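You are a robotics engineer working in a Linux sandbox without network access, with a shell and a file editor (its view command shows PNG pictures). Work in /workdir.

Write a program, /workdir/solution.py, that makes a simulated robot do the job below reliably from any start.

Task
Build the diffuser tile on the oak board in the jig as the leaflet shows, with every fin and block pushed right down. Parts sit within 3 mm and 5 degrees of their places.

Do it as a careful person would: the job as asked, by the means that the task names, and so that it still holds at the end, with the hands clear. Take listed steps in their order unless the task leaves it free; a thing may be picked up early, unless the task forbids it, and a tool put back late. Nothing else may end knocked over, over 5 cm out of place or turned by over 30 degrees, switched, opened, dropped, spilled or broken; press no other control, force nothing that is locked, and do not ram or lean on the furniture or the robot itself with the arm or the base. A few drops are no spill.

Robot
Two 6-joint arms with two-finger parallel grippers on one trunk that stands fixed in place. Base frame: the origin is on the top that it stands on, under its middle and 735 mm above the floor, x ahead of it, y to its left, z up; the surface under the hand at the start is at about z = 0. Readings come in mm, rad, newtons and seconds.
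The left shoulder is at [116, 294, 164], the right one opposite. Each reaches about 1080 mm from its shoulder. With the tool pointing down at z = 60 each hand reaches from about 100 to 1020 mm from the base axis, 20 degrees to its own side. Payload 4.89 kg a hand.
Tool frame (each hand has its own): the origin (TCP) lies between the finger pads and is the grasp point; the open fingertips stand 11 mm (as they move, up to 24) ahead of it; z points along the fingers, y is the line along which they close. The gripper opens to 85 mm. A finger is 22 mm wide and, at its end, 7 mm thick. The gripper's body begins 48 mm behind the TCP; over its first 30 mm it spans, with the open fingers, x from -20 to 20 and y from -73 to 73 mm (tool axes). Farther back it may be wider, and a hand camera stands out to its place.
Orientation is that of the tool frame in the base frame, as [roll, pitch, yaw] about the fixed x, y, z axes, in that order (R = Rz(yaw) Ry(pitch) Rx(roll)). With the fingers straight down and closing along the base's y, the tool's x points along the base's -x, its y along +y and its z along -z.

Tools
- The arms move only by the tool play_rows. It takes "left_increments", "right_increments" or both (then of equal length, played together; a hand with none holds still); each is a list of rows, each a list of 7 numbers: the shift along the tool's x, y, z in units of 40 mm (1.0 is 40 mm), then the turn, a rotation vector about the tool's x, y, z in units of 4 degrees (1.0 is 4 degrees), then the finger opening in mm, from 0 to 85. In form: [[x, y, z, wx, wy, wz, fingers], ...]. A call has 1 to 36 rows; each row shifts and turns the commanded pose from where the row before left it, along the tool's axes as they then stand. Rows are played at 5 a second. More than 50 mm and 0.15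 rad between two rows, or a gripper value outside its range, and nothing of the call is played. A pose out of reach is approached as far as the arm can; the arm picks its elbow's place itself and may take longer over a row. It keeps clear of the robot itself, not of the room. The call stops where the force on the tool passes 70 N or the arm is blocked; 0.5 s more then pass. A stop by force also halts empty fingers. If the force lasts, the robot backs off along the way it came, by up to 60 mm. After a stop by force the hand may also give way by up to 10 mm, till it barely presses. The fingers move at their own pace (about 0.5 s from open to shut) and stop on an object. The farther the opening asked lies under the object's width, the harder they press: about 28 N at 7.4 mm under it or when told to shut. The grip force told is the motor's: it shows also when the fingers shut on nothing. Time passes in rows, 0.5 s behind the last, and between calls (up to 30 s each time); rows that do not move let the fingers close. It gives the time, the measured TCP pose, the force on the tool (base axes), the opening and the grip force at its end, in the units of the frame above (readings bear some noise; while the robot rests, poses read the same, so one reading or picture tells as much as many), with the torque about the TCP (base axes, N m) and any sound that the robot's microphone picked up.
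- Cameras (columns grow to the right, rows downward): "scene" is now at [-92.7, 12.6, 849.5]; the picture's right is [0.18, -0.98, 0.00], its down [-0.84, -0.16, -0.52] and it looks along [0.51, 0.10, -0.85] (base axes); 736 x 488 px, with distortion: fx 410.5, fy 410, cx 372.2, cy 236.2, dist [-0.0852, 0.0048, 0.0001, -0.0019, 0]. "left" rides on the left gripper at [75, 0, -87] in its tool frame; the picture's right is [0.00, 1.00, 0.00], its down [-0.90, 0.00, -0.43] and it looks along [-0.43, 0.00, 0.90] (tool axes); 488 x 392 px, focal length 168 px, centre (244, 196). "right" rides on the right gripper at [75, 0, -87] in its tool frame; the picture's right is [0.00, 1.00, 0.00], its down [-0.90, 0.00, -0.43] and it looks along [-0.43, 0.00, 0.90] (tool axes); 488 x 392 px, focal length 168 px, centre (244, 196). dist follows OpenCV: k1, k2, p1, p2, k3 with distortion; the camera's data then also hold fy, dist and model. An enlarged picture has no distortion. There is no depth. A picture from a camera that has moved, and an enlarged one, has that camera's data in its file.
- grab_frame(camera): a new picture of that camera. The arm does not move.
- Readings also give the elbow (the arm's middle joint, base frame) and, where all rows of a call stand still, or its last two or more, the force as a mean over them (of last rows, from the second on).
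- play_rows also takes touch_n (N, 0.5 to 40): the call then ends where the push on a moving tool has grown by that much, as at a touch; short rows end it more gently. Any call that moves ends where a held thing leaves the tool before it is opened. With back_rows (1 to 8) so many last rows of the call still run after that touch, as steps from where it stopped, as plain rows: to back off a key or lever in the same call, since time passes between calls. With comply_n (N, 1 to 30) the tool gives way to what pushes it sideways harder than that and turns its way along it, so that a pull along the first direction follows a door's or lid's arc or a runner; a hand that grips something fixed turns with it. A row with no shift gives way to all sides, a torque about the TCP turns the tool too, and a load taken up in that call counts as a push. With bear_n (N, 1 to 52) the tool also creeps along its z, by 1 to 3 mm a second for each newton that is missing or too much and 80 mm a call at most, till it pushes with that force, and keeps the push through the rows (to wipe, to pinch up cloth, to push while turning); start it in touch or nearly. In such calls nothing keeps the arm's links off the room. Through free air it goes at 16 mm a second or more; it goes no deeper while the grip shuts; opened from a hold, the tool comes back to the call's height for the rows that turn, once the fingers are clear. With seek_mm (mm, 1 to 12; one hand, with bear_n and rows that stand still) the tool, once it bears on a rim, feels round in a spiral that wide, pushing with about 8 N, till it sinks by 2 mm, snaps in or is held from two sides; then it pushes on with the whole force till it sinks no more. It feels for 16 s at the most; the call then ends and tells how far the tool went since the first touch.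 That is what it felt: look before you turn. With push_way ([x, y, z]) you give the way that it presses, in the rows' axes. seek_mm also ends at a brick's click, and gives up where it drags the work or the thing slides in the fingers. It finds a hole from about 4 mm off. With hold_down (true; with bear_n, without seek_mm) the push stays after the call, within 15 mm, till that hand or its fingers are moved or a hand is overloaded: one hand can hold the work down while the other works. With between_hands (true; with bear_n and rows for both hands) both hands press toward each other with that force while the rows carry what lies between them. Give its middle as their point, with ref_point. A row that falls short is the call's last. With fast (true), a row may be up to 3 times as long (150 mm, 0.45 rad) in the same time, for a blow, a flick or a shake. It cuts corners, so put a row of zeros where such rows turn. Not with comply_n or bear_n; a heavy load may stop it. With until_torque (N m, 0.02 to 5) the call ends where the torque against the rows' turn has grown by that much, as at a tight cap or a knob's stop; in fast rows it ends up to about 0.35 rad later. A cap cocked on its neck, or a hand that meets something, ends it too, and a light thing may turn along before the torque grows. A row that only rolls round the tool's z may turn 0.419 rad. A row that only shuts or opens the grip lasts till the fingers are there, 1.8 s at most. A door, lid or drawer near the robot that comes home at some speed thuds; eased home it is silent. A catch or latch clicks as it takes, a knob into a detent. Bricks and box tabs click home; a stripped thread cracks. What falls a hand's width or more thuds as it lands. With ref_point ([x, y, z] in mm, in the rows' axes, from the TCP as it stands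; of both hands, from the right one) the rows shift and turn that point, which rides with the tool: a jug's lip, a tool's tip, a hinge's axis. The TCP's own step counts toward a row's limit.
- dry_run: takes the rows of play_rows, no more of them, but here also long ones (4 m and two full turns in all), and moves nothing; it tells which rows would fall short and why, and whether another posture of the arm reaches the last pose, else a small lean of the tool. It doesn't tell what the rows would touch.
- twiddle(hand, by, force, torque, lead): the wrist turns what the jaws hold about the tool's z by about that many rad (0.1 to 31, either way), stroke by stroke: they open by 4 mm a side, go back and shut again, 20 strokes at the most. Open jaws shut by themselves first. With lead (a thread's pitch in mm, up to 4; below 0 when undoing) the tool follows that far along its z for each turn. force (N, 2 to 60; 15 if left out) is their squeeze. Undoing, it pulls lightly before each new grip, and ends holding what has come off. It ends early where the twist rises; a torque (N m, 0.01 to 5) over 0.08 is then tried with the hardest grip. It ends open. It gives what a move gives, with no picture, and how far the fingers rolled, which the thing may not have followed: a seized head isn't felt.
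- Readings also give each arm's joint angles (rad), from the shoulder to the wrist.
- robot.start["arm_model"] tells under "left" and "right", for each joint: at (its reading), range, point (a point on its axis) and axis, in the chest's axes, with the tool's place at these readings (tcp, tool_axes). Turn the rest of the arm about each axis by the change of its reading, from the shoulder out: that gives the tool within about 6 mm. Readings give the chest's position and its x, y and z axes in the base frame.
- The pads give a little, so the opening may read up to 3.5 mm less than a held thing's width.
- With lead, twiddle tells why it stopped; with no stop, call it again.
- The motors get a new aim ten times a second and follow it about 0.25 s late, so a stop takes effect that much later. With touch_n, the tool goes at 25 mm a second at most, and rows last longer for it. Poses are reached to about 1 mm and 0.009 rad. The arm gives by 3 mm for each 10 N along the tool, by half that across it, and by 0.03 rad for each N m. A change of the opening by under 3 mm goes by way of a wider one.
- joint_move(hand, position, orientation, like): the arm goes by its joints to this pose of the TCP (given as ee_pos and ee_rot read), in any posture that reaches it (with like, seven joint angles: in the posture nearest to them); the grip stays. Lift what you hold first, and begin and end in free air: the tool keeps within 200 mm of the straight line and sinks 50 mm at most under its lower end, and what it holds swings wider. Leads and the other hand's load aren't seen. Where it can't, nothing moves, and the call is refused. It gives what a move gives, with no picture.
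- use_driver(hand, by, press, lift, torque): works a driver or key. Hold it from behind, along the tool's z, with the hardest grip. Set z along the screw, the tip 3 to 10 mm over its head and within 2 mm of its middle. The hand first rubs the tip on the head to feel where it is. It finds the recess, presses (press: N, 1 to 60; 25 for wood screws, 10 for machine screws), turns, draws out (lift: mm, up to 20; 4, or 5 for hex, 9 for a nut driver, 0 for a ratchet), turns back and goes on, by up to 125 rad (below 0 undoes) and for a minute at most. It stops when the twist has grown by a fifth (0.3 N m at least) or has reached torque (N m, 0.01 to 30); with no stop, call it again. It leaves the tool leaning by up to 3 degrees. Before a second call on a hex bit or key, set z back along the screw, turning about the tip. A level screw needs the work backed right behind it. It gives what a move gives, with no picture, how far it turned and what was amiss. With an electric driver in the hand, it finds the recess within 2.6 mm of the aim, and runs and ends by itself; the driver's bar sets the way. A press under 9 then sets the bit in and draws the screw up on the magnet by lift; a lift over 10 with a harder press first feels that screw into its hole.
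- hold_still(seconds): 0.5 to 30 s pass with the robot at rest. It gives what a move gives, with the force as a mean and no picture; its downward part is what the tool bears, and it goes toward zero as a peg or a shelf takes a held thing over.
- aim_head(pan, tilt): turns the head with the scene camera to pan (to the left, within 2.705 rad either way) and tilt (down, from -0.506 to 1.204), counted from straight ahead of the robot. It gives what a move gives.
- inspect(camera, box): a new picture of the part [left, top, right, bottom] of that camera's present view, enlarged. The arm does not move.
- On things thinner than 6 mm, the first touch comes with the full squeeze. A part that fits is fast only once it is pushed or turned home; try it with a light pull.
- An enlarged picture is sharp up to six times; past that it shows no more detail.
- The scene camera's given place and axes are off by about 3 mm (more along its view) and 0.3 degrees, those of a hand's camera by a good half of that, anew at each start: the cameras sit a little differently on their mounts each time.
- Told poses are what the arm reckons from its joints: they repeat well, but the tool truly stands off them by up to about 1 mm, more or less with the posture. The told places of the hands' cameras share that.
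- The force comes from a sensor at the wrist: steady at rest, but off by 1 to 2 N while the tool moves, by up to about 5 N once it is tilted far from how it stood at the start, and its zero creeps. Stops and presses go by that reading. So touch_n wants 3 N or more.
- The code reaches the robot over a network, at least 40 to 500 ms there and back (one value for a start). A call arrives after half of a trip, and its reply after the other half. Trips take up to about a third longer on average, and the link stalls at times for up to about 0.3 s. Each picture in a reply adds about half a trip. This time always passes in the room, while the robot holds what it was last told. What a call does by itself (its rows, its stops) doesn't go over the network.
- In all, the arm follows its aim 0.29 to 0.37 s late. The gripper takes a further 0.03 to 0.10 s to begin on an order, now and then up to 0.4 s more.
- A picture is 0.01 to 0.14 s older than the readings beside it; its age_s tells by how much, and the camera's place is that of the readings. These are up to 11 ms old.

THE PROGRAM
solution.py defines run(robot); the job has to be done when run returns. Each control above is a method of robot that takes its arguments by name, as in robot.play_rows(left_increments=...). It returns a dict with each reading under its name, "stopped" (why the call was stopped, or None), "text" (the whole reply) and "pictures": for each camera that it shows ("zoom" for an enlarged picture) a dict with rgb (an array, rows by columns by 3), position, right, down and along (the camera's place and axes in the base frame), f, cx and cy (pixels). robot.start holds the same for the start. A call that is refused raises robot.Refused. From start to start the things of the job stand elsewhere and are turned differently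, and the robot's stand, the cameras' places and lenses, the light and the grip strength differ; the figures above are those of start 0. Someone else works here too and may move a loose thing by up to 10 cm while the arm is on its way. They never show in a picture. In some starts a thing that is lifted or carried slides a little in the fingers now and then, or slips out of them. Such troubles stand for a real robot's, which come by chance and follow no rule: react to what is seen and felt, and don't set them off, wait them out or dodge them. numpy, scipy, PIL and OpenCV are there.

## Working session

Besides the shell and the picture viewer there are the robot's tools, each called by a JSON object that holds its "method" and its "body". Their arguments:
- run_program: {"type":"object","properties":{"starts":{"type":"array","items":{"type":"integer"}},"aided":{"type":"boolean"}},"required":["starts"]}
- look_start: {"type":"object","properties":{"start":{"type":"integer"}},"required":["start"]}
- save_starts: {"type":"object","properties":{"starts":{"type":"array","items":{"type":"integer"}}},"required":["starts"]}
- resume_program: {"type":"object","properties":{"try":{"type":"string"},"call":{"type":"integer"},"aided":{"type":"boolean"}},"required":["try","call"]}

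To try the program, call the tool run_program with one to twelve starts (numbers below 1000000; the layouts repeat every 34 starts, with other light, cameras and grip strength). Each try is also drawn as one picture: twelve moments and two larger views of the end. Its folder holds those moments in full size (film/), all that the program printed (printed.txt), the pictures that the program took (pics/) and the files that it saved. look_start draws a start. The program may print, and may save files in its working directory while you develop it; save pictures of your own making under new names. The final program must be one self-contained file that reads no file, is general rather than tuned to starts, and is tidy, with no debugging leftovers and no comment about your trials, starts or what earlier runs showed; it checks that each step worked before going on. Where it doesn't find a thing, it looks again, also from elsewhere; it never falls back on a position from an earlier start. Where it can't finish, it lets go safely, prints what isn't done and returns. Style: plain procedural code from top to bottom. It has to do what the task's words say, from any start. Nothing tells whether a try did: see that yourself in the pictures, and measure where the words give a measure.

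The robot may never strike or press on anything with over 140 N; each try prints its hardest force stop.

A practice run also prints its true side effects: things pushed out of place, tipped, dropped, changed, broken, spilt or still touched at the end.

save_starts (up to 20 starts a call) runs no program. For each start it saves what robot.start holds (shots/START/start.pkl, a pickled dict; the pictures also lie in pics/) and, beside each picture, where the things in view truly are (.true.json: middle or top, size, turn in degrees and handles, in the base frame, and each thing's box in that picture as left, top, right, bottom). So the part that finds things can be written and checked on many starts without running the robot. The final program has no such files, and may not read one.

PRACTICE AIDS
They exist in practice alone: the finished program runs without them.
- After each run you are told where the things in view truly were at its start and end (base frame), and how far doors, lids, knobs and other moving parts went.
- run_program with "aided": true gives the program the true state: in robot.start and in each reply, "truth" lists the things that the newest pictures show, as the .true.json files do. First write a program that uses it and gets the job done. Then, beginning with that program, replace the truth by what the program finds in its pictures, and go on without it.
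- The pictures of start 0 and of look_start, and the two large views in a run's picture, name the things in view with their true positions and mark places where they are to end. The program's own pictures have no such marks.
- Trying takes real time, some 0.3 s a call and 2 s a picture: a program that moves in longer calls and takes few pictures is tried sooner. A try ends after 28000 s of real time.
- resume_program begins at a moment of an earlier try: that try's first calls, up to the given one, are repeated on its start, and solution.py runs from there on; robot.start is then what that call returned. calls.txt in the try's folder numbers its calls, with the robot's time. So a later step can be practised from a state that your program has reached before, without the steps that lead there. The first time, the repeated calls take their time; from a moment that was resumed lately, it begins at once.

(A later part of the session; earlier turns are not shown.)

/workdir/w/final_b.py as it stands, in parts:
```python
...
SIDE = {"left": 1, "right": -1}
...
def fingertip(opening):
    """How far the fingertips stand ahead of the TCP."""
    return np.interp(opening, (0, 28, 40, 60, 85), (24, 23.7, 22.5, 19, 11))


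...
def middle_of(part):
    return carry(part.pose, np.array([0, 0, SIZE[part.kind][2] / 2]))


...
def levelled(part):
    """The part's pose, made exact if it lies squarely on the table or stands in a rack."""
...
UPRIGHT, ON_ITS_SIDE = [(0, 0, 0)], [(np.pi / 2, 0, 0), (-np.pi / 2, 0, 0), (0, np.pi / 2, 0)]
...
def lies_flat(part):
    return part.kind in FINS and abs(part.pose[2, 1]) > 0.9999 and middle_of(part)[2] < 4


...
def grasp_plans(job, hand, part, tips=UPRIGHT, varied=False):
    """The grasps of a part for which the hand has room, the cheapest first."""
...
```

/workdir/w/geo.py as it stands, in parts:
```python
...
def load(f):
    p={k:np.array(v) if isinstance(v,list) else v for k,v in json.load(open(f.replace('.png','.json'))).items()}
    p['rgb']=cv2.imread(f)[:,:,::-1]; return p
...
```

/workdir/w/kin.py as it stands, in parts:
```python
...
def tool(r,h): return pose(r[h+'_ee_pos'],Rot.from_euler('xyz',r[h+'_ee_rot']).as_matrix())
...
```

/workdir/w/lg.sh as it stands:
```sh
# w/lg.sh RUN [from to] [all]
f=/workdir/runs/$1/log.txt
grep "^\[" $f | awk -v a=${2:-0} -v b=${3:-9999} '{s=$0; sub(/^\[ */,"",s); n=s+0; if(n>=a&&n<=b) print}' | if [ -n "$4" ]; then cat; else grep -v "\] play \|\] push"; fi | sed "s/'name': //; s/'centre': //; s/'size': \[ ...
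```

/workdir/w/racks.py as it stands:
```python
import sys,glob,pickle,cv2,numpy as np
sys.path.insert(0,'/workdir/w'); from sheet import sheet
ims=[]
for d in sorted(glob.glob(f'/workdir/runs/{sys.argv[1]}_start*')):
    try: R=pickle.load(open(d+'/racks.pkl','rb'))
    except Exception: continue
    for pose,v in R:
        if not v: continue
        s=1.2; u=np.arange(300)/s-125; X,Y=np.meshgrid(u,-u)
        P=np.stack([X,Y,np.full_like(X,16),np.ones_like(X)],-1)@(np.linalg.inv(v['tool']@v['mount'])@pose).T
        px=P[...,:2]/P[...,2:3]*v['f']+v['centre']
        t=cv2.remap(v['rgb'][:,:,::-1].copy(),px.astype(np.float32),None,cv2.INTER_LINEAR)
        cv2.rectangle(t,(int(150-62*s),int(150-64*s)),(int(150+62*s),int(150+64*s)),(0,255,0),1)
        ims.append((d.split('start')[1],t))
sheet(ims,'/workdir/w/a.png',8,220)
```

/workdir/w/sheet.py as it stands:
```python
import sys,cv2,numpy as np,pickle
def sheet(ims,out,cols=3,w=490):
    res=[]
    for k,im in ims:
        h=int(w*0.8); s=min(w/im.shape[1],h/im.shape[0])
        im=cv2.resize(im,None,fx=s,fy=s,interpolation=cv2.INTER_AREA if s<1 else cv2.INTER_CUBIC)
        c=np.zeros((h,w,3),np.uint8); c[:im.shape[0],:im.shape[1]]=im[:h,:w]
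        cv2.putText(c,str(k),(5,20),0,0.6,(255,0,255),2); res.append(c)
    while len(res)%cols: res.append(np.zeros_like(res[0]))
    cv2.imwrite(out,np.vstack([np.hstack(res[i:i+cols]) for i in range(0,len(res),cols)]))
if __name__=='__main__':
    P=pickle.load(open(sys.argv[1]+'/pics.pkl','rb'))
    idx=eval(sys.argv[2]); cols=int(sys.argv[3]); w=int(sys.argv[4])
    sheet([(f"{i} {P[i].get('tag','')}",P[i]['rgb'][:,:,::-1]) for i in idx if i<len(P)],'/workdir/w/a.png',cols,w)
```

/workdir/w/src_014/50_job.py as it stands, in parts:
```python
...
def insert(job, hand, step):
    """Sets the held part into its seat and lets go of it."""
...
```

```bash
cd /workdir && W=250 sh w/lg.sh 050_start7022 160 500 | head -120; python3 w/racks.py 050
```

```text
[169  446.2] press_home birch fin 3 done
[172  450.1] look_closely #28 l b(747.7,175.3,6.0,-9.4) err[-0.3 -0.7  0. ] -0
[175  458.8] SHUT left 28.0 -> 0 w 6.0 (747.7,175.3,55.9,170.6) z [0.0, 0.0, -1.0] y [0.16, 0.99, -0.0] [-0.8, -0.2, 0.2]
[176  461.1] grasp l birch [167.   6.  46.] (747.7,175.3,55.9,170.6) tilt 0 open 28.0 gap 15 w 6.0 
[186  481.4] press_home birch fin 4 done
[188  485.0] look_closely #29 l w(383.5,101.1,6.0,-77.5) err[-0.5  0.1  0. ] -0
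[190  487.5] look_closely #30 l w(313.5,85.6,6.0,-77.5) err[-0.5  0.6  0. ] -1
[193  496.2] SHUT left 28.0 -> 0 w 6.0 (313.5,85.6,49.9,102.5) z [-0.0, 0.0, -1.0] y [0.98, 0.22, 0.0] [-0.6, 0.2, -0.2]
[194  498.5] grasp l walnut [167.   6.  40.] (313.5,85.6,49.9,102.5) tilt 0 open 28.0 gap 4 w 6.0 
[195  500.1] INJECT (316.4,79.4,128.7,100.8)
[196  504.1] SETBACK in play the walnut part slipped out of the fingers [('left', '(316.4,79.4,128.7,100.8)', 0.0)]
[203  515.3] fit_part #33 walnut score 0.39 mid [285.8  72.5  24.5] yaw 103 tilt 43 TRUE ([290.0, 73.0, 24.0], -77.0, 31)
[205  528.8] look_closely #34 l w(348.6,93.5,6.0,-77.4) err[-0.4  0.5 -0. ] -0
[208  537.9] SHUT left 28.0 -> 0 w 6.0 (348.6,93.5,49.9,102.6) z [-0.0, 0.0, -1.0] y [0.98, 0.22, 0.0] [-0.3, 0.1, 0.1]
[209  540.2] grasp l walnut [167.   6.  40.] (348.6,93.5,49.9,102.6) tilt 0 open 28.0 gap 7 w 6.0 
[220  563.9] press_home walnut fin 1 done
[227  577.6] fit_part #37 walnut score 0.28 mid [270.2  75.8  24.9] yaw -77 tilt 176 TRUE ([276.0, 77.0, 26.0], -77.0, 12)
[233  597.8] fit_part #40 walnut score 0.35 mid [285.6  72.8  27. ] yaw -77 tilt 41 TRUE ([290.0, 73.0, 24.0], -77.0, 31)
[235  609.5] look_closely #41 l w(383.4,100.3,6.0,102.6) err[-0.6 -0.7 -0. ] -0
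[238  618.5] SHUT left 28.0 -> 0 w 6.0 (383.4,100.3,49.9,-77.4) z [-0.0, 0.0, -1.0] y [-0.98, -0.22, -0.0] [0.1, 0.2, 0.2]
[239  620.8] grasp l walnut [167.   6.  40.] (383.4,100.3,49.9,-77.4) tilt 0 open 28.0 gap 9 w 6.0 
[249  642.9] press_home walnut fin 2 done
[255  653.1] fit_part #44 walnut score 0.30 mid [285.5  71.9  28.9] yaw -77 tilt 40 TRUE ([290.0, 73.0, 24.0], -77.0, 31)
[262  675.4] fit_part #47 walnut score 0.37 mid [285.9  72.5  27.1] yaw 103 tilt 41 TRUE ([290.0, 73.0, 24.0], -77.0, 31)
[266  698.9] make_room w(298.5,75.7,11.9,103.0) err[ -0.1 -20.5   3.1] 1 | w(269.6,128.4,6.0,103.0) err[ 0.6 18.4  0. ] 1
[275  715.1] fit_part #50 walnut score 0.23 mid [288.4  94.1  25.4] yaw -78 tilt 23 TRUE ([286.0, 93.0, 24.0], -78.0, 33)
[282  737.0] fit_part #53 walnut score 0.31 mid [288.8  93.6  20.8] yaw 102 tilt 24 TRUE ([286.0, 93.0, 24.0], -78.0, 33)
[286  763.8] SHUT left 28.0 -> 0 w 13.6 (286.2,35.9,52.7,101.6) z [0.4, 0.08, -0.91] y [0.89, 0.18, 0.41] [-2.2, 0.1, 2.9]
[286  763.8] SETBACK in grasp the fingers did not close on the walnut part [('left', '(286.2,35.9,52.7,101.6)', 13.6)]
[296  782.4] fit_part #56 walnut score 0.49 mid [293.1  95.   24.5] yaw -78 tilt 30 TRUE ([293.0, 95.0, 24.0], -78.0, 31)
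[301  803.8] look_closely #57 r w(272.8,112.0,6.0,101.8) err[-4.2  0.  -2. ] -0
[307  829.4] make_room w(302.9,97.1,7.2,-78.4) err[ 5.1 16.  -1.5] -1 | w(284.0,63.3,6.0,101.8) err[ -4.  -15.7  -0. ] -1
[315  843.5] fit_part #60 walnut score 0.49 mid [304.3  65.9  23.5] yaw -77 tilt 32 TRUE ([304.0, 66.0, 24.0], -77.0, 31)
[319  866.5] make_room w(314.6,68.3,6.5,-77.1) err[  5.3 -27.1  -0.5] 1 | w(272.8,112.0,6.0,101.8) err[-7.2 -3.  -0. ] -0
[327  880.3] fit_part #63 walnut score 0.54 mid [298.5  93.   23.7] yaw -78 tilt 35 TRUE ([299.0, 93.0, 24.0], -78.0, 35)
[331  902.6] SETBACK in play stopped in row 3 (left hand): the held thing left the tool; the commanded pose is now the measured one [('left', '(284.0,63.9,68.8,11.7)', 60.5)]
[339  917.2] fit_part #66 walnut score 0.51 mid [303.5  80.2  22.3] yaw 102 tilt 38 TRUE ([304.0, 80.0, 23.0], -78.0, 38)
[342  936.4] SETBACK in play stopped in row 9 (left hand): the force on the tool passed its limit at 70 N (the readings are from after the stop); the commanded pose is now the measured one [('left', '(278.3,88.9,64.8,11.9)', 60.5)]
[350  954.5] fit_part #69 walnut score 0.48 mid [301.   91.8  23.5] yaw 102 tilt 35 TRUE ([301.0, 92.0, 23.0], -78.0, 38)
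[356  976.2] fit_part #72 walnut score 0.23 mid [278.8  90.7  26.1] yaw -78 tilt 10 TRUE ([286.0, 93.0, 26.0], -78.0, 12)
[362  995.0] fit_part #75 walnut score 0.19 mid [281.5  94.4  26.9] yaw -78 tilt 2 TRUE ([286.0, 93.0, 26.0], -78.0, 12)
[368 1013.7] fit_part #78 walnut score 0.31 mid [279.1  92.3  26.2] yaw 102 tilt 9 TRUE ([286.0, 93.0, 26.0], -78.0, 12)
[373 1038.6] SETBACK in play stopped in row 3 (left hand): the held thing left the tool; the commanded pose is now the measured one [('left', '(268.5,139.4,69.3,12.1)', 60.5)]
[382 1055.9] fit_part #81 walnut score 0.31 mid [272.3 127.7  25. ] yaw 101 tilt 173 TRUE ([278.0, 129.0, 26.0], -79.0, 12)
[386 1077.6] make_room w(261.1,176.4,46.0,100.8) err[20.1 21.4 23. ] -0
[393 1092.1] fit_part #84 walnut score 0.74 mid [240.5 155.7   2.9] yaw -80 tilt 94 TRUE ([241.0, 155.0, 3.0], -79.0, 90)
[398 1112.4] SHUT left 28.0 -> 0 w 6.0 (281.3,87.7,52.1,101.9) z [0.56, 0.12, -0.82] y [0.8, 0.17, 0.58] [-1.6, 0.0, 2.1]
[399 1114.8] grasp l walnut [167.   6.  40.] (281.3,87.7,52.1,101.9) tilt 35 open 28.0 gap 5 w 6.0 RELAY
[405 1132.6] set_down l (529.7,286.2,54.9,174.4)
[412 1144.9] fit_part #87 walnut score 0.76 mid [240.9 155.8   2.9] yaw -80 tilt 91 TRUE ([241.0, 155.0, 3.0], -79.0, 90)
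[420 1177.0] SHUT right 62.0 -> 28.0 w 40.0 (232.5,202.6,23.3,-79.5) z [-0.0, -0.0, -1.0] y [-0.98, -0.18, 0.0] [-1.2, -0.6, -0.3]
[421 1179.3] grasp r walnut [167.  40.   6.] (232.5,202.6,23.3,-79.5) tilt 0 open 62.0 gap 7 w 40.0 RELAY
[428 1202.7] SHUT left 28 -> 0 w 6.0 (454.9,27.3,371.1,151.4) z [-0.34, -0.62, -0.71] y [0.34, 0.62, -0.71] [-0.2, 0.5, -0.9]
[436 1225.8] set_down l (349.5,375.8,43.9,128.2)
[436 1225.8] hand_over from right 
[438 1227.3] look_closely #88 l w(349.9,376.7,0.0,-51.7) err[-0.1 -0.3  0. ] 0
[441 1236.2] SHUT left 28.0 -> 0 w 6.0 (349.9,376.7,43.9,128.3) z [0.0, 0.0, -1.0] y [0.78, 0.62, 0.0] [-0.5, -0.1, 0.2]
[442 1238.5] grasp l walnut [167.   6.  40.] (349.9,376.7,43.9,128.3) tilt 0 open 28.0 gap 18 w 6.0 
[452 1262.6] press_home walnut fin 3 done
[455 1267.7] look_closely #89 l w(510.0,288.0,0.0,-5.2) err[ 5. -1.  0.] -0
[458 1276.3] SHUT left 28.0 -> 0 w 6.0 (510.0,288.0,43.9,174.8) z [-0.0, -0.0, -1.0] y [0.09, 1.0, -0.0] [-0.9, 0.1, 0.2]
[459 1278.7] grasp l walnut [167.   6.  40.] (510.0,288.0,43.9,174.8) tilt 0 open 28.0 gap 19 w 6.0 
[471 1306.2] SHUT left 24 -> 0 w 6.0 (459.7,75.1,81.4,90.1) z [0.0, 0.0, -1.0] y [1.0, 0.0, 0.0] [-0.3, 0.3, 0.4]
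[484 1331.1] jiggle 19.7 (459.7,70.6,93.7,90.1)
[488 1339.1] press_home walnut fin 4 done
```

View /workdir/w/a.png

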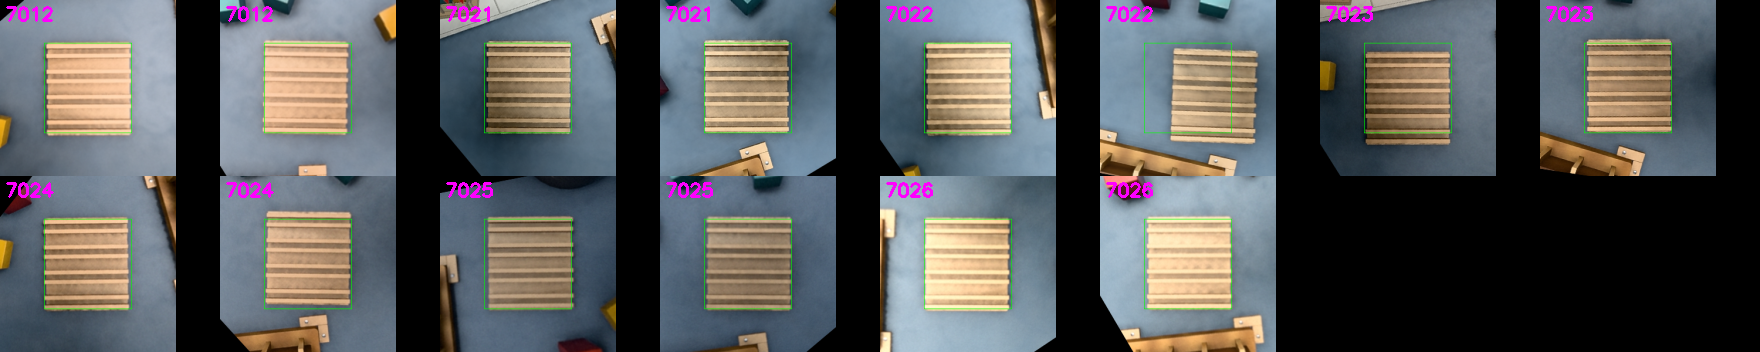

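```bash
cd /workdir && W=260 sh w/lg.sh 050_start7019 422 620 all | grep -v "look_at\|look_from" | head -90; sed -n '/^def levelled/,/^def [a-z_]*(.*):$/p' src/45_locate.py; sed -n '/^def locate/,/^def look_for/p' src/45_locate.py
```

```text
[422 1024.3] fit_part #75 walnut score 0.78 mid [426.4 247.8   2.4] yaw 105 tilt 91 TRUE ([426.0, 248.0, 3.0], -75.0, 90)
[428 1043.6] SHUT left 62.0 -> 28.0 w 28.9 (426.5,247.8,37.8,105.6) z [-0.0, -0.0, -1.0] y [0.96, 0.27, -0.0] [-0.2, -0.6, 5.7]
[428 1043.6] SETBACK in grasp the fingers did not close on the walnut part [('left', '(426.5,247.8,37.8,105.6)', 28.9)]
[437 1056.9] fit_part #78 walnut score 0.77 mid [430.7 250.6   2.7] yaw 104 tilt 90 TRUE ([431.0, 251.0, 3.0], -76.0, 90)
[446 1085.5] SHUT right 62.0 -> 28.0 w 29.6 (430.9,250.8,33.4,-76.3) z [0.0, -0.0, -1.0] y [-0.97, -0.24, -0.0] [-4.5, -3.0, 12.0]
[446 1085.5] SETBACK in grasp the fingers did not close on the walnut part [('right', '(430.9,250.8,33.4,-76.3)', 29.6)]
[455 1103.0] fit_part #81 walnut score 0.74 mid [440.7 254.9   3.1] yaw 97 tilt 89 TRUE ([441.0, 255.0, 3.0], -83.0, 90)
[462 1123.4] SHUT left 62.0 -> 28.0 w 28.3 (435.4,302.0,38.8,97.1) z [-0.0, -0.0, -1.0] y [0.99, 0.12, -0.0] [0.4, -0.7, -0.6]
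[462 1123.4] SETBACK in grasp the fingers did not close on the walnut part [('left', '(435.4,302.0,38.8,97.1)', 28.3)]
[471 1136.7] fit_part #84 walnut score 0.75 mid [440.1 255.2   2.5] yaw 97 tilt 88 TRUE ([441.0, 255.0, 3.0], -83.0, 90)
[480 1165.1] SHUT right 62.0 -> 28.0 w 27.9 (435.5,301.3,38.7,-83.5) z [0.0, -0.01, -1.0] y [-0.99, -0.11, -0.0] [0.1, -0.6, -0.3]
[480 1165.1] SETBACK in grasp the fingers did not close on the walnut part [('right', '(435.5,301.3,38.7,-83.5)', 27.9)]
[489 1182.9] fit_part #87 walnut score 0.74 mid [441.1 255.    2.8] yaw -83 tilt 89 TRUE ([441.0, 255.0, 3.0], -83.0, 90)
[495 1204.0] SHUT left 62.0 -> 28.0 w 28.3 (435.6,301.6,38.6,-83.4) z [-0.01, 0.0, -1.0] y [-0.99, -0.11, 0.01] [0.6, -0.5, -0.3]
[495 1204.0] SETBACK in grasp the fingers did not close on the walnut part [('left', '(435.6,301.6,38.6,-83.4)', 28.3)]
[502 1214.3] fit_part #90 walnut score 0.77 mid [440.7 254.9   2.7] yaw -83 tilt 91 TRUE ([441.0, 255.0, 3.0], -83.0, 90)
[508 1234.5] SHUT left 62.0 -> 28.0 w 28.3 (440.2,255.5,37.7,96.4) z [-0.0, -0.0, -1.0] y [0.99, 0.11, -0.0] [0.3, -0.8, 0.0]
[508 1234.5] SETBACK in grasp the fingers did not close on the walnut part [('left', '(440.2,255.5,37.7,96.4)', 28.3)]
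[515 1244.2] fit_part #93 walnut score 0.76 mid [443.2 255.9   2.6] yaw -86 tilt 92 TRUE ([444.0, 256.0, 3.0], -85.0, 90)
[523 1272.3] SHUT right 62.0 -> 28.0 w 27.9 (443.3,256.3,38.4,-85.7) z [-0.01, 0.0, -1.0] y [-1.0, -0.07, 0.01] [0.1, -0.9, 0.4]
[523 1272.3] SETBACK in grasp the fingers did not close on the walnut part [('right', '(443.3,256.3,38.4,-85.7)', 27.9)]
[534 1293.2] fit_part #96 walnut score 0.79 mid [448.7 256.5   2.4] yaw -89 tilt 89 TRUE ([449.0, 256.0, 3.0], -89.0, 90)
[540 1312.8] SHUT left 62.0 -> 28.0 w 28.3 (448.0,304.5,39.0,-88.7) z [-0.0, 0.0, -1.0] y [-1.0, -0.02, 0.0] [0.3, -0.4, -0.3]
[540 1312.8] SETBACK in grasp the fingers did not close on the walnut part [('left', '(448.0,304.5,39.0,-88.7)', 28.3)]
[547 1322.8] fit_part #99 walnut score 0.79 mid [448.8 256.5   2.7] yaw 92 tilt 89 TRUE ([449.0, 256.0, 3.0], -89.0, 90)
[554 1342.1] SHUT left 50.0 -> 28.0 w 28.3 (450.2,209.4,39.0,91.5) z [-0.0, -0.01, -1.0] y [1.0, 0.03, -0.0] [0.7, -0.9, -0.3]
[554 1342.1] SETBACK in grasp the fingers did not close on the walnut part [('left', '(450.2,209.4,39.0,91.5)', 28.3)]
[561 1353.3] fit_part #102 walnut score 0.78 mid [448.3 256.5   2.5] yaw -89 tilt 91 TRUE ([449.0, 256.0, 3.0], -89.0, 90)
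[569 1379.1] SHUT right 62.0 -> 28.0 w 27.9 (448.0,303.6,38.6,-88.7) z [-0.01, -0.0, -1.0] y [-1.0, -0.02, 0.01] [0.0, -0.6, 0.4]
[569 1379.1] SETBACK in grasp the fingers did not close on the walnut part [('right', '(448.0,303.6,38.6,-88.7)', 27.9)]
[579 1398.6] fit_part #105 walnut score 0.80 mid [448.7 256.2   2.9] yaw 91 tilt 90 TRUE ([449.0, 256.0, 3.0], -89.0, 90)
[585 1417.3] SHUT left 62.0 -> 28.0 w 28.3 (449.2,256.0,38.8,91.2) z [-0.0, -0.0, -1.0] y [1.0, 0.02, -0.0] [0.1, -0.5, -0.2]
[585 1417.3] SETBACK in grasp the fingers did not close on the walnut part [('left', '(449.2,256.0,38.8,91.2)', 28.3)]
[593 1429.7] fit_part #108 walnut score 0.78 mid [448.7 256.4   2.5] yaw 91 tilt 90 TRUE ([449.0, 256.0, 3.0], -89.0, 90)
[599 1447.4] SHUT left 62.0 -> 28.0 w 28.3 (447.9,303.7,38.9,91.3) z [-0.0, 0.0, -1.0] y [1.0, 0.02, -0.0] [0.7, -1.1, -0.6]
[599 1447.4] SETBACK in grasp the fingers did not close on the walnut part [('left', '(447.9,303.7,38.9,91.3)', 28.3)]
[607 1460.0] fit_part #111 walnut score 0.78 mid [448.2 256.4   2.6] yaw 91 tilt 90 TRUE ([449.0, 256.0, 3.0], -89.0, 90)
[616 1486.6] SHUT right 50.0 -> 28.0 w 27.9 (450.1,209.0,39.1,-88.9) z [0.0, 0.0, -1.0] y [-1.0, -0.02, -0.0] [0.0, -0.3, 0.6]
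[616 1486.6] SETBACK in grasp the fingers did not close on the walnut part [('right', '(450.1,209.0,39.1,-88.9)', 27.9)]
def levelled(part):
    """The part's pose, made exact if it lies squarely on the table or stands in a rack."""
    half = np.array(SIZE[part.kind]) / 2
    pose = part.pose @ shift(0, 0, half[2])
    if part.kind in BLOCKS and pose[2, 2] < 0:
        pose = pose @ turn(np.pi, 0, 0)
    axis = np.abs(pose[2, :3]).argmax()
    lean = np.cross(pose[:3, axis] * np.sign(pose[2, axis]), (0, 0, 1))
    wobble = np.delete(np.abs(pose[2, :3]) * half, axis).max()
    for floor in (0, RACK_FLOOR) if part.kind in FINS and axis == 2 else (0,):
        if wobble < 4.5 and np.linalg.norm(lean) < 0.17 and abs(pose[2, 3] - half[axis] - floor) < 3.5:
            pose = shift(*pose[:2, 3], floor + half[axis]) @ turn(*lean) @ shift(*-pose[:3, 3]) @ pose
            break
    return pose @ shift(0, 0, -half[2])


def locate(job, part):
def locate(job, part):
    """Finds a part near where it was last known to be, from three sides; forgets it if it is not there."""
    for attempt in range(3):
        point = np.r_[middle_of(part)[:2], 20]
        bearings = yaw_of(part.pose) + np.pi / 2 + attempt + np.arange(3) * 2 * np.pi / 3
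        views = [look_at(job, point, job.builders[0], 170 + 50 * attempt, aside, WIDE_WINDOW)
                 for aside in 80 * np.c_[np.cos(bearings), np.sin(bearings)]]
        views = [view for view in views if view]
        if len(views) > 1:
            hide_leaflets(job, views)
            pose, score = fit_part(job, views, part)
            if score > (0.3 if part.kind in FINS else 0.36) and on_table(job, pose):
                part.pose, part.lost = pose, False
                part.pose = levelled(part)
                if np.linalg.norm((middle_of(part) - point)[:2]) < 80:
                    return
    if part.lost:
        job.parts = without(job.parts, part)


def look_for(job, kind):
```

```bash
cd /workdir && sed -n 420,464p runs/050_start7019/calls.txt | cut -c1-220; cat src/20_motion.py | sed -n 1,80p
```

```text
420 1017.6 s inspect
421 1021.8 s play_rows
422 1022.0 s inspect
423 1024.3 s play_rows
424 1024.5 s inspect
425 1034.7 s play_rows
426 1035.7 s play_rows
427 1039.0 s play_rows
428 1041.0 s play_rows
429 1042.0 s play_rows
430 1043.6 s play_rows
431 1046.0 s play_rows
432 1047.9 s play_rows
433 1048.9 s play_rows
434 1049.2 s inspect
435 1053.4 s play_rows
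436 1054.4 s play_rows
437 1054.6 s inspect
438 1056.9 s play_rows
439 1057.1 s inspect
440 1069.0 s play_rows
441 1073.9 s play_rows
442 1074.9 s play_rows
443 1075.9 s play_rows
444 1077.1 s play_rows
445 1080.3 s play_rows
446 1082.8 s play_rows
447 1083.8 s play_rows
448 1085.5 s play_rows
449 1087.9 s play_rows
450 1092.9 s play_rows
451 1096.5 s play_rows
452 1096.8 s inspect
453 1099.6 s play_rows
454 1100.6 s play_rows
455 1100.8 s inspect
456 1103.0 s play_rows
457 1103.3 s inspect
458 1113.6 s play_rows
459 1114.6 s play_rows
460 1115.6 s play_rows
461 1118.8 s play_rows
462 1120.8 s play_rows
463 1121.8 s play_rows
464 1123.4 s play_rows
# ---------------------------------------------------------------- moving

def tool_pose(reading, hand):
    pose = shift(*reading[hand + "_ee_pos"])
    pose[:3, :3] = Rotation.from_euler("xyz", reading[hand + "_ee_rot"]).as_matrix()
    return pose


def play(job, hand, tools, **options):
    """Plays the poses as rows. Returns whether a touch ended them; any other stop is a setback, as is a lost load."""
    for first in range(0, len(tools), 36):
        batch = [job.aim[hand], *tools[first:first + 36]]
        steps = [inverse(a) @ b for a, b in zip(batch, batch[1:])]
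        rows = [np.r_[step[:3, 3] / 40, np.degrees(twist(step)) / 4, job.opening[hand]].tolist() for step in steps]
        job.reading = job.robot.play_rows(**{hand + "_increments": rows}, **options)
        reached, stopped, load = tool_pose(job.reading, hand), job.reading["stopped"], job.load[hand]
        astray = np.linalg.norm(reached[:3, 3] - batch[-1][:3, 3]) > 12
        job.aim[hand] = reached if stopped or astray or "bear_n" in options else batch[-1]
        if load and job.reading[hand + "_width"] < load.size[1] - 4:
            load.part.pose, load.part.lost, job.load[hand] = reached @ load.pose, True, None
            raise Setback(f"the {load.part.kind} part slipped out of the fingers")
        if stopped and ("as much as was asked" in stopped or "seek_mm" in options):
            return True
        if stopped:
            raise Setback(stopped)
        if astray:
            break
    return False


def straight(job, hand, goal, stride=30, **options):
    step = inverse(job.aim[hand]) @ goal
    count = int(max(np.linalg.norm(step[:3, 3]) / stride, np.linalg.norm(twist(step)) / 0.12)) + 1
    return play(job, hand, [between(job.aim[hand], goal, (k + 1) / count) for k in range(count)], **options)


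def set_fingers(job, hand, opening):
    if opening != job.opening[hand]:
        job.opening[hand] = opening
        play(job, hand, [job.aim[hand]] * 3)


def settle(job, hand, goal):
    """Goes the last short way to a pose in free air, and corrects the aim by what the arm reports."""
    for _ in range(3):
        if not np.allclose(job.aim[hand], goal, atol=1e-4):
            straight(job, hand, goal)
        reached = tool_pose(job.reading, hand)
        job.aim[hand] = between(goal, reached, 0.7)
        if np.abs(reached - goal)[:3, 3].max() < 0.8 and np.linalg.norm(twist(inverse(goal) @ reached)) < 0.012:
            return


def leg(a, b, stride):
    """Postures from a to b, so close that no part of the hand goes much over stride from one to the next."""
    swing, reach, height, pitch, lean, roll = b - a
    length = np.linalg.norm([swing * (max(a[1], b[1]) + WRIST_OFFSET), reach, height]) + HAND * np.hypot(pitch, lean)
    count = int(max(length, 320 * (abs(swing + roll) + np.hypot(pitch, lean))) / stride) + 1
    return a + (b - a) * np.arange(1, count + 1)[:, None] / count


def stopovers(start, goal):
    """Postures to try on the way: above both ends at growing heights, then others at random."""
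    for rise, end in itertools.product((0, 30, 70, 130, 220), (start, goal)):
        yield np.r_[end[:2], max(min(start[2], 400), min(goal[2], 400)) + rise, end[3:]]
    chance = np.random.default_rng(0)
    for attempt in range(900):
        share = np.clip(chance.uniform(-0.4, 1.4, 6), 0, 1)
        spread = np.array([0.5, 150, 150, 0.15, 0.15, 0.5]) * min(0.2 + attempt / 200, 1.3)
        yield start + (goal - start) * share + chance.normal(0, spread) + (0, 0, 50, 0, 0, 0)


def route(job, hand, goal, berth):
    """Poses that lead the hand to a posture without touching anything, or None."""
    def gaps(*postures):
        return clearance(job, hand, np.vstack(postures), job.opening[hand], job.load[hand], berth=berth)

    def free(a, b):
        found = gaps(a, leg(a, b, 15))
        along = np.arange(len(found)) / 2
```

```bash
cd /workdir && sed -n 305,314p runs/050_start7019/calls.txt; ls runs/050_start7019/pics | tail -12; cat > w/t74.py <<'EOF'
exec(open('/workdir/w/off.py').read())
S,F=pickle.load(open('/workdir/runs/050_start7019/states.pkl','rb'))
for f in F[-12:-8]+F[-1:]:
    job=pickle.loads(f['state']); p=job.parts[f['index']]; p.pose,p.lost=f['pose'],False; p.pose=levelled(p)
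    plans=sorted((q for h in SIDE for q in grasp_plans(job,h,p,ON_ITS_SIDE,True)),key=lambda q:q.cost)
    print(middle_of(p),lies_flat(p),[(q.hand,q.tool[:3,3],q.opening,round(q.gap)) for q in plans[:3]])
print(fingertip(40),fingertip(62))
EOF
python3 w/t74.py; python3 - <<'EOF'
import sys,cv2,glob
sys.path.insert(0,'/workdir/w'); from sheet import sheet
fs=sorted(glob.glob('/workdir/runs/050_start7019/pics/*_zoom.png'))
sel=[f for f in fs if 388<=int(f.split('/')[-1][:3])<=460][:12]
sheet([(f.split('/')[-1][:3],cv2.imread(f)) for f in sel],'/workdir/w/b.png',4,440)
EOF
```

```text
305 722.4 s inspect
306 725.2 s play_rows
307 725.4 s inspect
308 737.0 s play_rows
309 738.0 s play_rows
310 741.2 s play_rows
311 745.4 s play_rows
312 746.4 s play_rows
313 748.0 s play_rows
314 750.0 s play_rows
647_zoom.json
647_zoom.png
649_zoom.json
649_zoom.png
651_zoom.json
651_zoom.png
662_zoom.json
662_zoom.png
664_zoom.json
664_zoom.png
666_zoom.json
666_zoom.png
[430.7 250.6   3. ] True [('right', array([430.7, 250.6,  26.5]), np.float64(62.0), 7), ('left', array([421. , 290.6,  28.4]), np.float64(50.0), 3), ('right', array([430.7, 250.6,  26.5]), np.float64(62.0), 7)]
[440.7 254.9   3. ] True [('left', array([434.9, 301.6,  26.5]), np.float64(62.0), 7), ('left', array([434.9, 301.6,  26.5]), np.float64(62.0), 7), ('right', array([434.9, 301.6,  26.5]), np.float64(62.0), 7)]
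[440.1 255.2   3. ] True [('right', array([434.8, 301.9,  26.5]), np.float64(62.0), 7), ('right', array([434.8, 301.9,  26.5]), np.float64(62.0), 7), ('left', array([434.8, 301.9,  26.5]), np.float64(62.0), 7)]
[441.1 255.    3. ] True [('left', array([435.6, 301.6,  26.5]), np.float64(62.0), 7), ('left', array([441.1, 255. ,  26.5]), np.float64(62.0), 7), ('left', array([441.1, 255. ,  26.5]), np.float64(62.0), 7)]
[448.2 256.4   3. ] True [('right', array([449.2, 209.4,  26.5]), np.float64(50.0), 2), ('right', array([449.2, 209.4,  26.5]), np.float64(50.0), 2), ('left', array([449.2, 209.4,  26.5]), np.float64(50.0), 2)]
22.5 18.36
```

View /workdir/w/b.png

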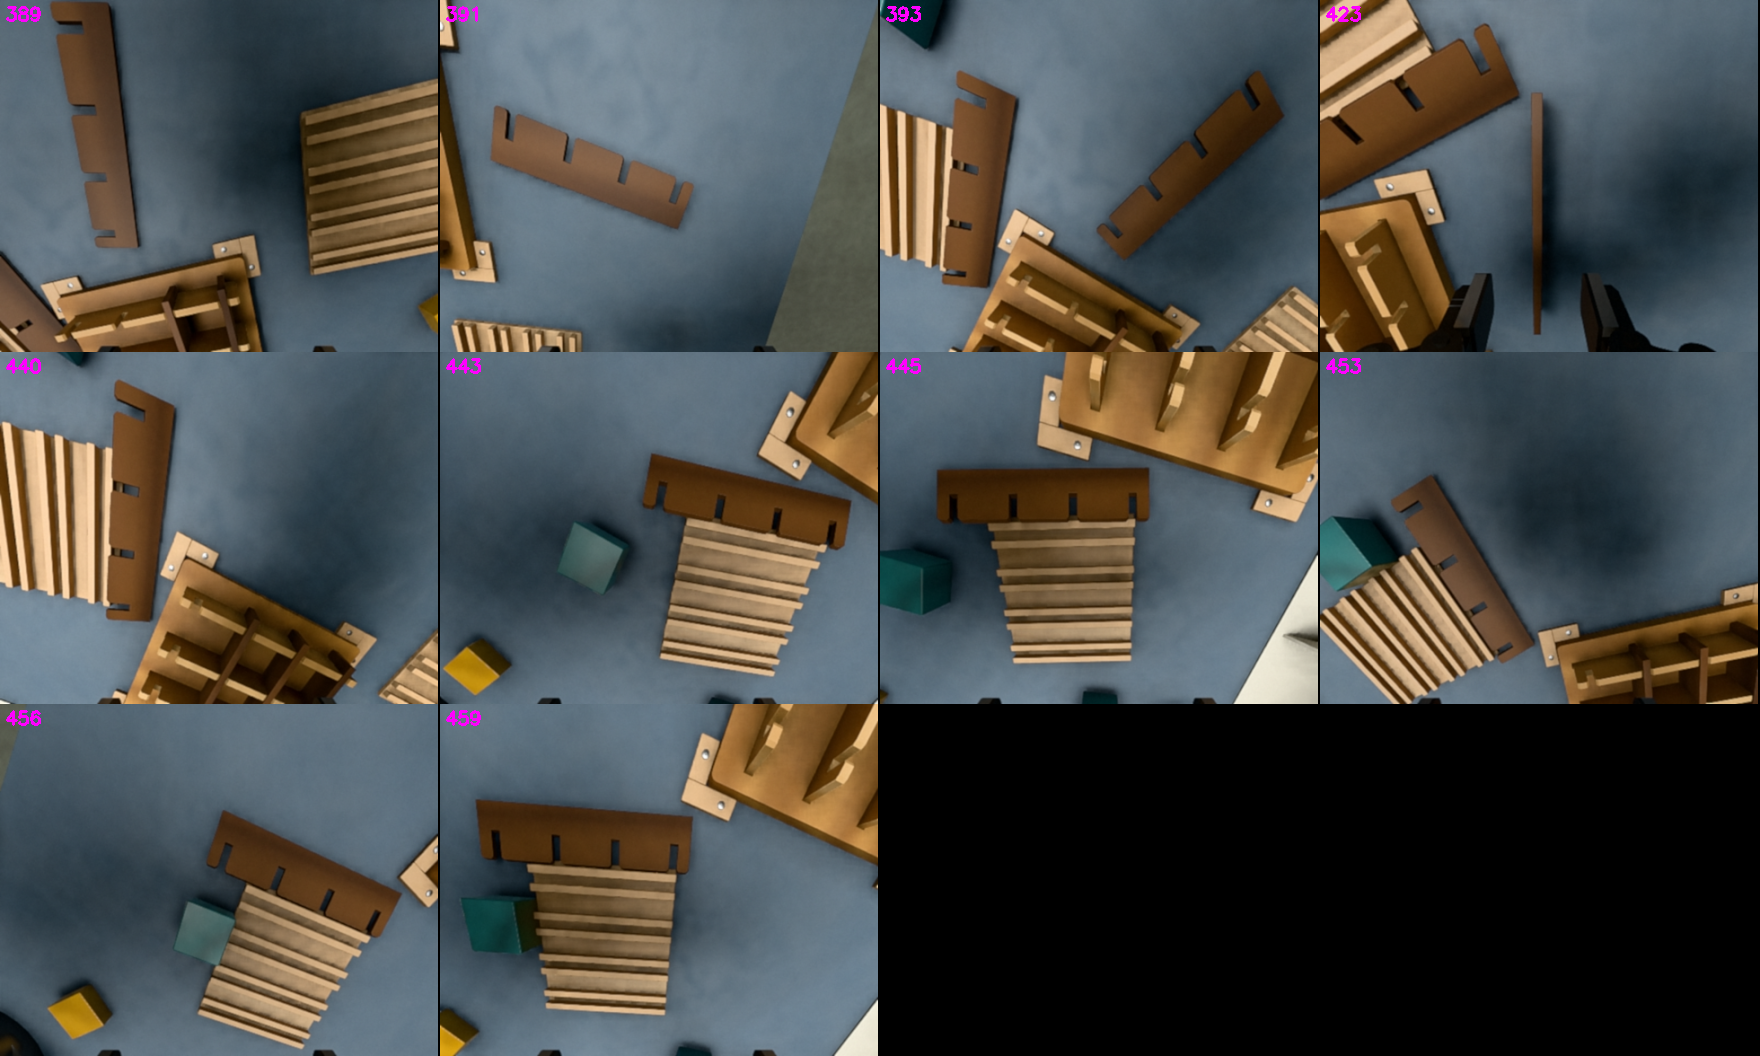

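```bash
cd /workdir && sed -n 1,100p src/30_vision.py && grep -n "rack" src/40_survey.py src/45_locate.py src/10_arm.py && sed -n '/^def look_from/,/^def [a-z_]*(.*):$/p;/^def look_at/,/^$/p' src/40_survey.py src/30_vision.py
```

```text
# ---------------------------------------------------------------- seeing

# A hand camera's pose in the tool's frame, before it is calibrated.
MOUNT = np.array([[0, -0.9026, -0.4305, 75], [1, 0, 0, 0], [0, -0.4305, 0.9026, -86.6], [0, 0, 0, 1]])
UNSEEN, UNKNOWN, TABLE, CARD, WOOD = range(5)
SHADE = {"birch": WOOD, "walnut": WOOD, "yellow": 5, "teal": 6, "red": 7}
TABLE_TINT, GLARE = np.array([0.81, 1.0, 1.2]), 250


def project(view, points, mount=None):
    local = carry(inverse(view.tool @ (view.mount if mount is None else mount)), points)
    return local[..., :2] * (view.f / np.maximum(local[..., 2:], 1)) + view.centre


def table_tint(rgb):
    """The camera's colour cast, judged by the table, which is the bluest large thing in view."""
    pixels = rgb[::2, ::2].reshape(-1, 3) + 4.0
    pixels = pixels[(pixels[:, 2] > 0.6 * pixels[:, 2].mean()) & (pixels[:, 0] < GLARE)]
    table = pixels[np.argsort(pixels[:, 0] / pixels[:, 2])[:3000]]
    for _ in range(3):
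        tint = np.median(table / table[:, 1:2], 0) / TABLE_TINT
        red, green, blue = (pixels / tint).T
        table = pixels[(blue > 1.13 * red) & (blue > 1.03 * green)]
    return tint


def shades(rgb, tint):
    """Sorts the pixels by colour; a channel that is clipped by glare counts as no darker than the other two."""
    balanced = (rgb + 4.0) / tint / 255
    balanced = np.where(rgb > GLARE, balanced.max(2, keepdims=True), balanced)
    smooth = cv2.GaussianBlur(balanced.astype(np.float32), (0, 0), 0.7)
    hue, strength, light = cv2.split(cv2.cvtColor(smooth, cv2.COLOR_RGB2HSV))
    hue = (hue + 75) % 360 - 75
    rules = ((UNKNOWN, light < 0.07), (CARD, (strength < 0.15) & (light > 0.5)),
             (TABLE, (hue > 200) & (hue < 235) & (strength > 0.18)),
             (SHADE["teal"], (hue > 160) & (hue <= 200) & (strength > 0.24)),
             (SHADE["red"], (hue < 14) & (strength > 0.25)),
             (SHADE["yellow"], (hue > 38.5) & (hue < 61) & (strength > 0.55)),
             (WOOD, (hue > 0) & (hue < 62) & (strength > 0.15)))
    return np.select([rule for _, rule in rules], [shade for shade, _ in rules], UNKNOWN).astype(np.uint8)


def look(job, hand, window=None):
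    """A picture from a hand's camera, with each pixel sorted by colour and the robot blanked out."""
    if window:
        picture = job.robot.inspect(camera=hand, box=list(window))["pictures"]["zoom"]
    else:
        picture = job.robot.grab_frame(camera=hand)["pictures"][hand]
    rgb = np.asarray(picture["rgb"])
    if not window or not job.tints[hand]:
        job.tints[hand].append(table_tint(rgb))
    view = Record(rgb=rgb, tool=tool_pose(job.reading, hand), mount=job.mount[hand], f=picture["f"],
                  centre=np.array([picture["cx"], picture["cy"]]) - 0.5,
                  shades=shades(rgb, np.median(job.tints[hand], 0)))
    rows, columns = np.indices(rgb.shape[:2])
    across, down = np.abs(columns - view.centre[0]) / view.f, (rows - view.centre[1]) / view.f
    view.shades[(down > 0.06) & ((across > (job.reading[hand + "_width"] / 2 - 2) / 135) | (down > 0.55))] = UNSEEN
    own_arm = standing_balls(job, hand)[:LINK_BALLS - 2]
    balls = np.vstack([own_arm, standing_balls(job, OTHER[hand]), *map(pedestal, SIDE)])
    balls = balls[carry(inverse(view.tool @ view.mount), balls[:, :3])[:, 2] > 1.5 * balls[:, 3]]
    view.shades[silhouettes(view, [ball[:3] + WAYS * ball[3] * 1.3 for ball in balls])] = UNSEEN
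    return view


def silhouettes(view, bodies):
    """Marks the pixels that any of these convex bodies, each given by its corners, takes up."""
    marks = np.zeros(view.shades.shape, np.uint8)
    for corners in bodies:
        cv2.fillConvexPoly(marks, cv2.convexHull(np.clip(project(view, corners), -9000, 9000).astype(np.int32)), 1)
    return marks > 0


def swollen(thing, margin):
    return carry(thing.pose, (thing.corners[:, None] + margin * WAYS).reshape(-1, 3))


def shades_at(views, points):
    found = []
    for view in views:
        pixel = np.clip(project(view, points) + 1.5, 0, np.array(view.shades.shape[::-1]) + 1).astype(int)
        found.append(np.pad(view.shades, 1)[pixel[..., 1], pixel[..., 0]])
    return np.array(found)


def match(views, pattern, places):
    """How well a pattern fits at each (x, y, yaw): its inside has its colour, and some view sees past its outline."""
    def seen(points):
        cos, sin = np.cos(places[:, 2:]), np.sin(places[:, 2:])
        x, y, z = points.T
        return shades_at(views, np.stack(np.broadcast_arrays(places[:, :1] + cos * x - sin * y,
                                                             places[:, 1:2] + sin * x + cos * y, z), -1))

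    inside, around = seen(pattern.inside), seen(pattern.around)
    filled = np.isin(inside, pattern.shades).sum(0) / np.maximum((inside != UNSEEN).sum(0), 1)
    hollow = (inside == TABLE).sum(0) > 0.27 * (inside != UNSEEN).sum(0)
    free = np.where((around == TABLE).any(0), 1, 0.6 * ~np.isin(around, [UNSEEN, *pattern.shades]).all(0))
    in_view = [np.maximum((shown != UNSEEN).any(0).mean(1), 0.7) for shown in (inside, around)]
    return np.mean(filled * ~hollow, 1) / in_view[0] * (1 - np.mean(hollow, 1)) * np.mean(free, 1) / in_view[1]


src/40_survey.py:20:    things = [thing for thing in job.fixtures + job.parts if thing.kind in ("board", "jig", "rack", *FINS)]
src/40_survey.py:79:    """Finds the leaflets, the board and the racks with their fins; returns whether all of them are there."""
src/40_survey.py:92:    racks = [fit.pose for fit in search(views, rack_pattern(), job.board, (450, 350), 2)]
src/40_survey.py:97:    job.fixtures += [Record(kind="rack", pose=pose, corners=box(124, 128, RACK_TOP)) for pose in racks]
src/40_survey.py:98:    racks.sort(key=lambda pose: -brightness(views, carry(pose, grid(np.linspace(-75, 75, 11), RACK_LANES, (30, 40)))))
src/40_survey.py:99:    job.parts = [new_part(kind, pose @ shift(0, y, RACK_FLOOR)) for kind, pose in zip(FINS, racks) for y in RACK_LANES]
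src/40_survey.py:101:    return len(job.leaflets) == len(racks) == 2 and leaflets_behind
src/40_survey.py:184:    """Adds views from other places till the board, the racks and the leaflets are all found."""
src/40_survey.py:189:    raise Setback("the board, the racks and the leaflets were not all found")
src/45_locate.py:79:def height_map(job, part, middle, rack):
src/45_locate.py:80:    """A function that gives the top of the known things under points near middle, with racks taken to be that high."""
src/45_locate.py:84:            corners = carry(thing.pose, box(124, 128, rack) if thing.kind == "rack" else thing.corners)
src/45_locate.py:142:    heights, supports = (height_map(job, part, middle_of(part), rack) for rack in (RACK_FLOOR, RACK_TOP))
src/45_locate.py:174:    """The part's pose, made exact if it lies squarely on the table or stands in a rack."""
def look_from(job, hand, tool, window):
    """A picture from a pose of the tool; None if the hand does not get there."""
    job.opening[hand] = 85
    try:
        go(job, hand, tool)
    except Setback:
        return None
    return look(job, hand, window)


def look_at(job, point, favourite, height=400, aside=(0, 0), window=None):
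def look_at(job, point, favourite, height=400, aside=(0, 0), window=None):
    """A picture of a point, with the camera as nearly above it, or that far aside, as a hand gets; or None."""
    options = []
    for hand in SIDE:
        now = posture_of(hand, job.aim[hand])
        postures = grid(np.arange(-1.9, 2, 0.1), np.arange(270, 860, 45), [height + HAND - SHOULDER_HEIGHT],
                        [0], [0], np.arange(-3, 4) * 0.8)
        cameras = skeleton(hand, postures)[1] @ MOUNT
        x, y, z = (inverse(cameras) @ np.r_[point, 1]).T[:3]
        cost = (np.linalg.norm(cameras[:, :2, 3] - point[:2] - aside, axis=1) + 150 * np.abs(y / z + 0.5)
                + 250 * (hand != favourite) + 10 * np.abs(postures[:, 5] - now[5]))
        framed = np.flatnonzero((np.abs(x) < (0.5 if window else 0.9) * z) & (y < -0.15 * z) & (y > -0.9 * z))
        framed = framed[np.argsort(cost[framed])][:200]
        if len(framed):
            options += [(cost[k], hand, cameras[k]) for k in framed[clearance(job, hand, postures[framed], 85) > 20]]
    options.sort(key=lambda option: option[0])
    for _, hand, camera in options[:4]:
        view = look_from(job, hand, camera @ inverse(MOUNT), window)
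        if view:
            return view
    return None
```

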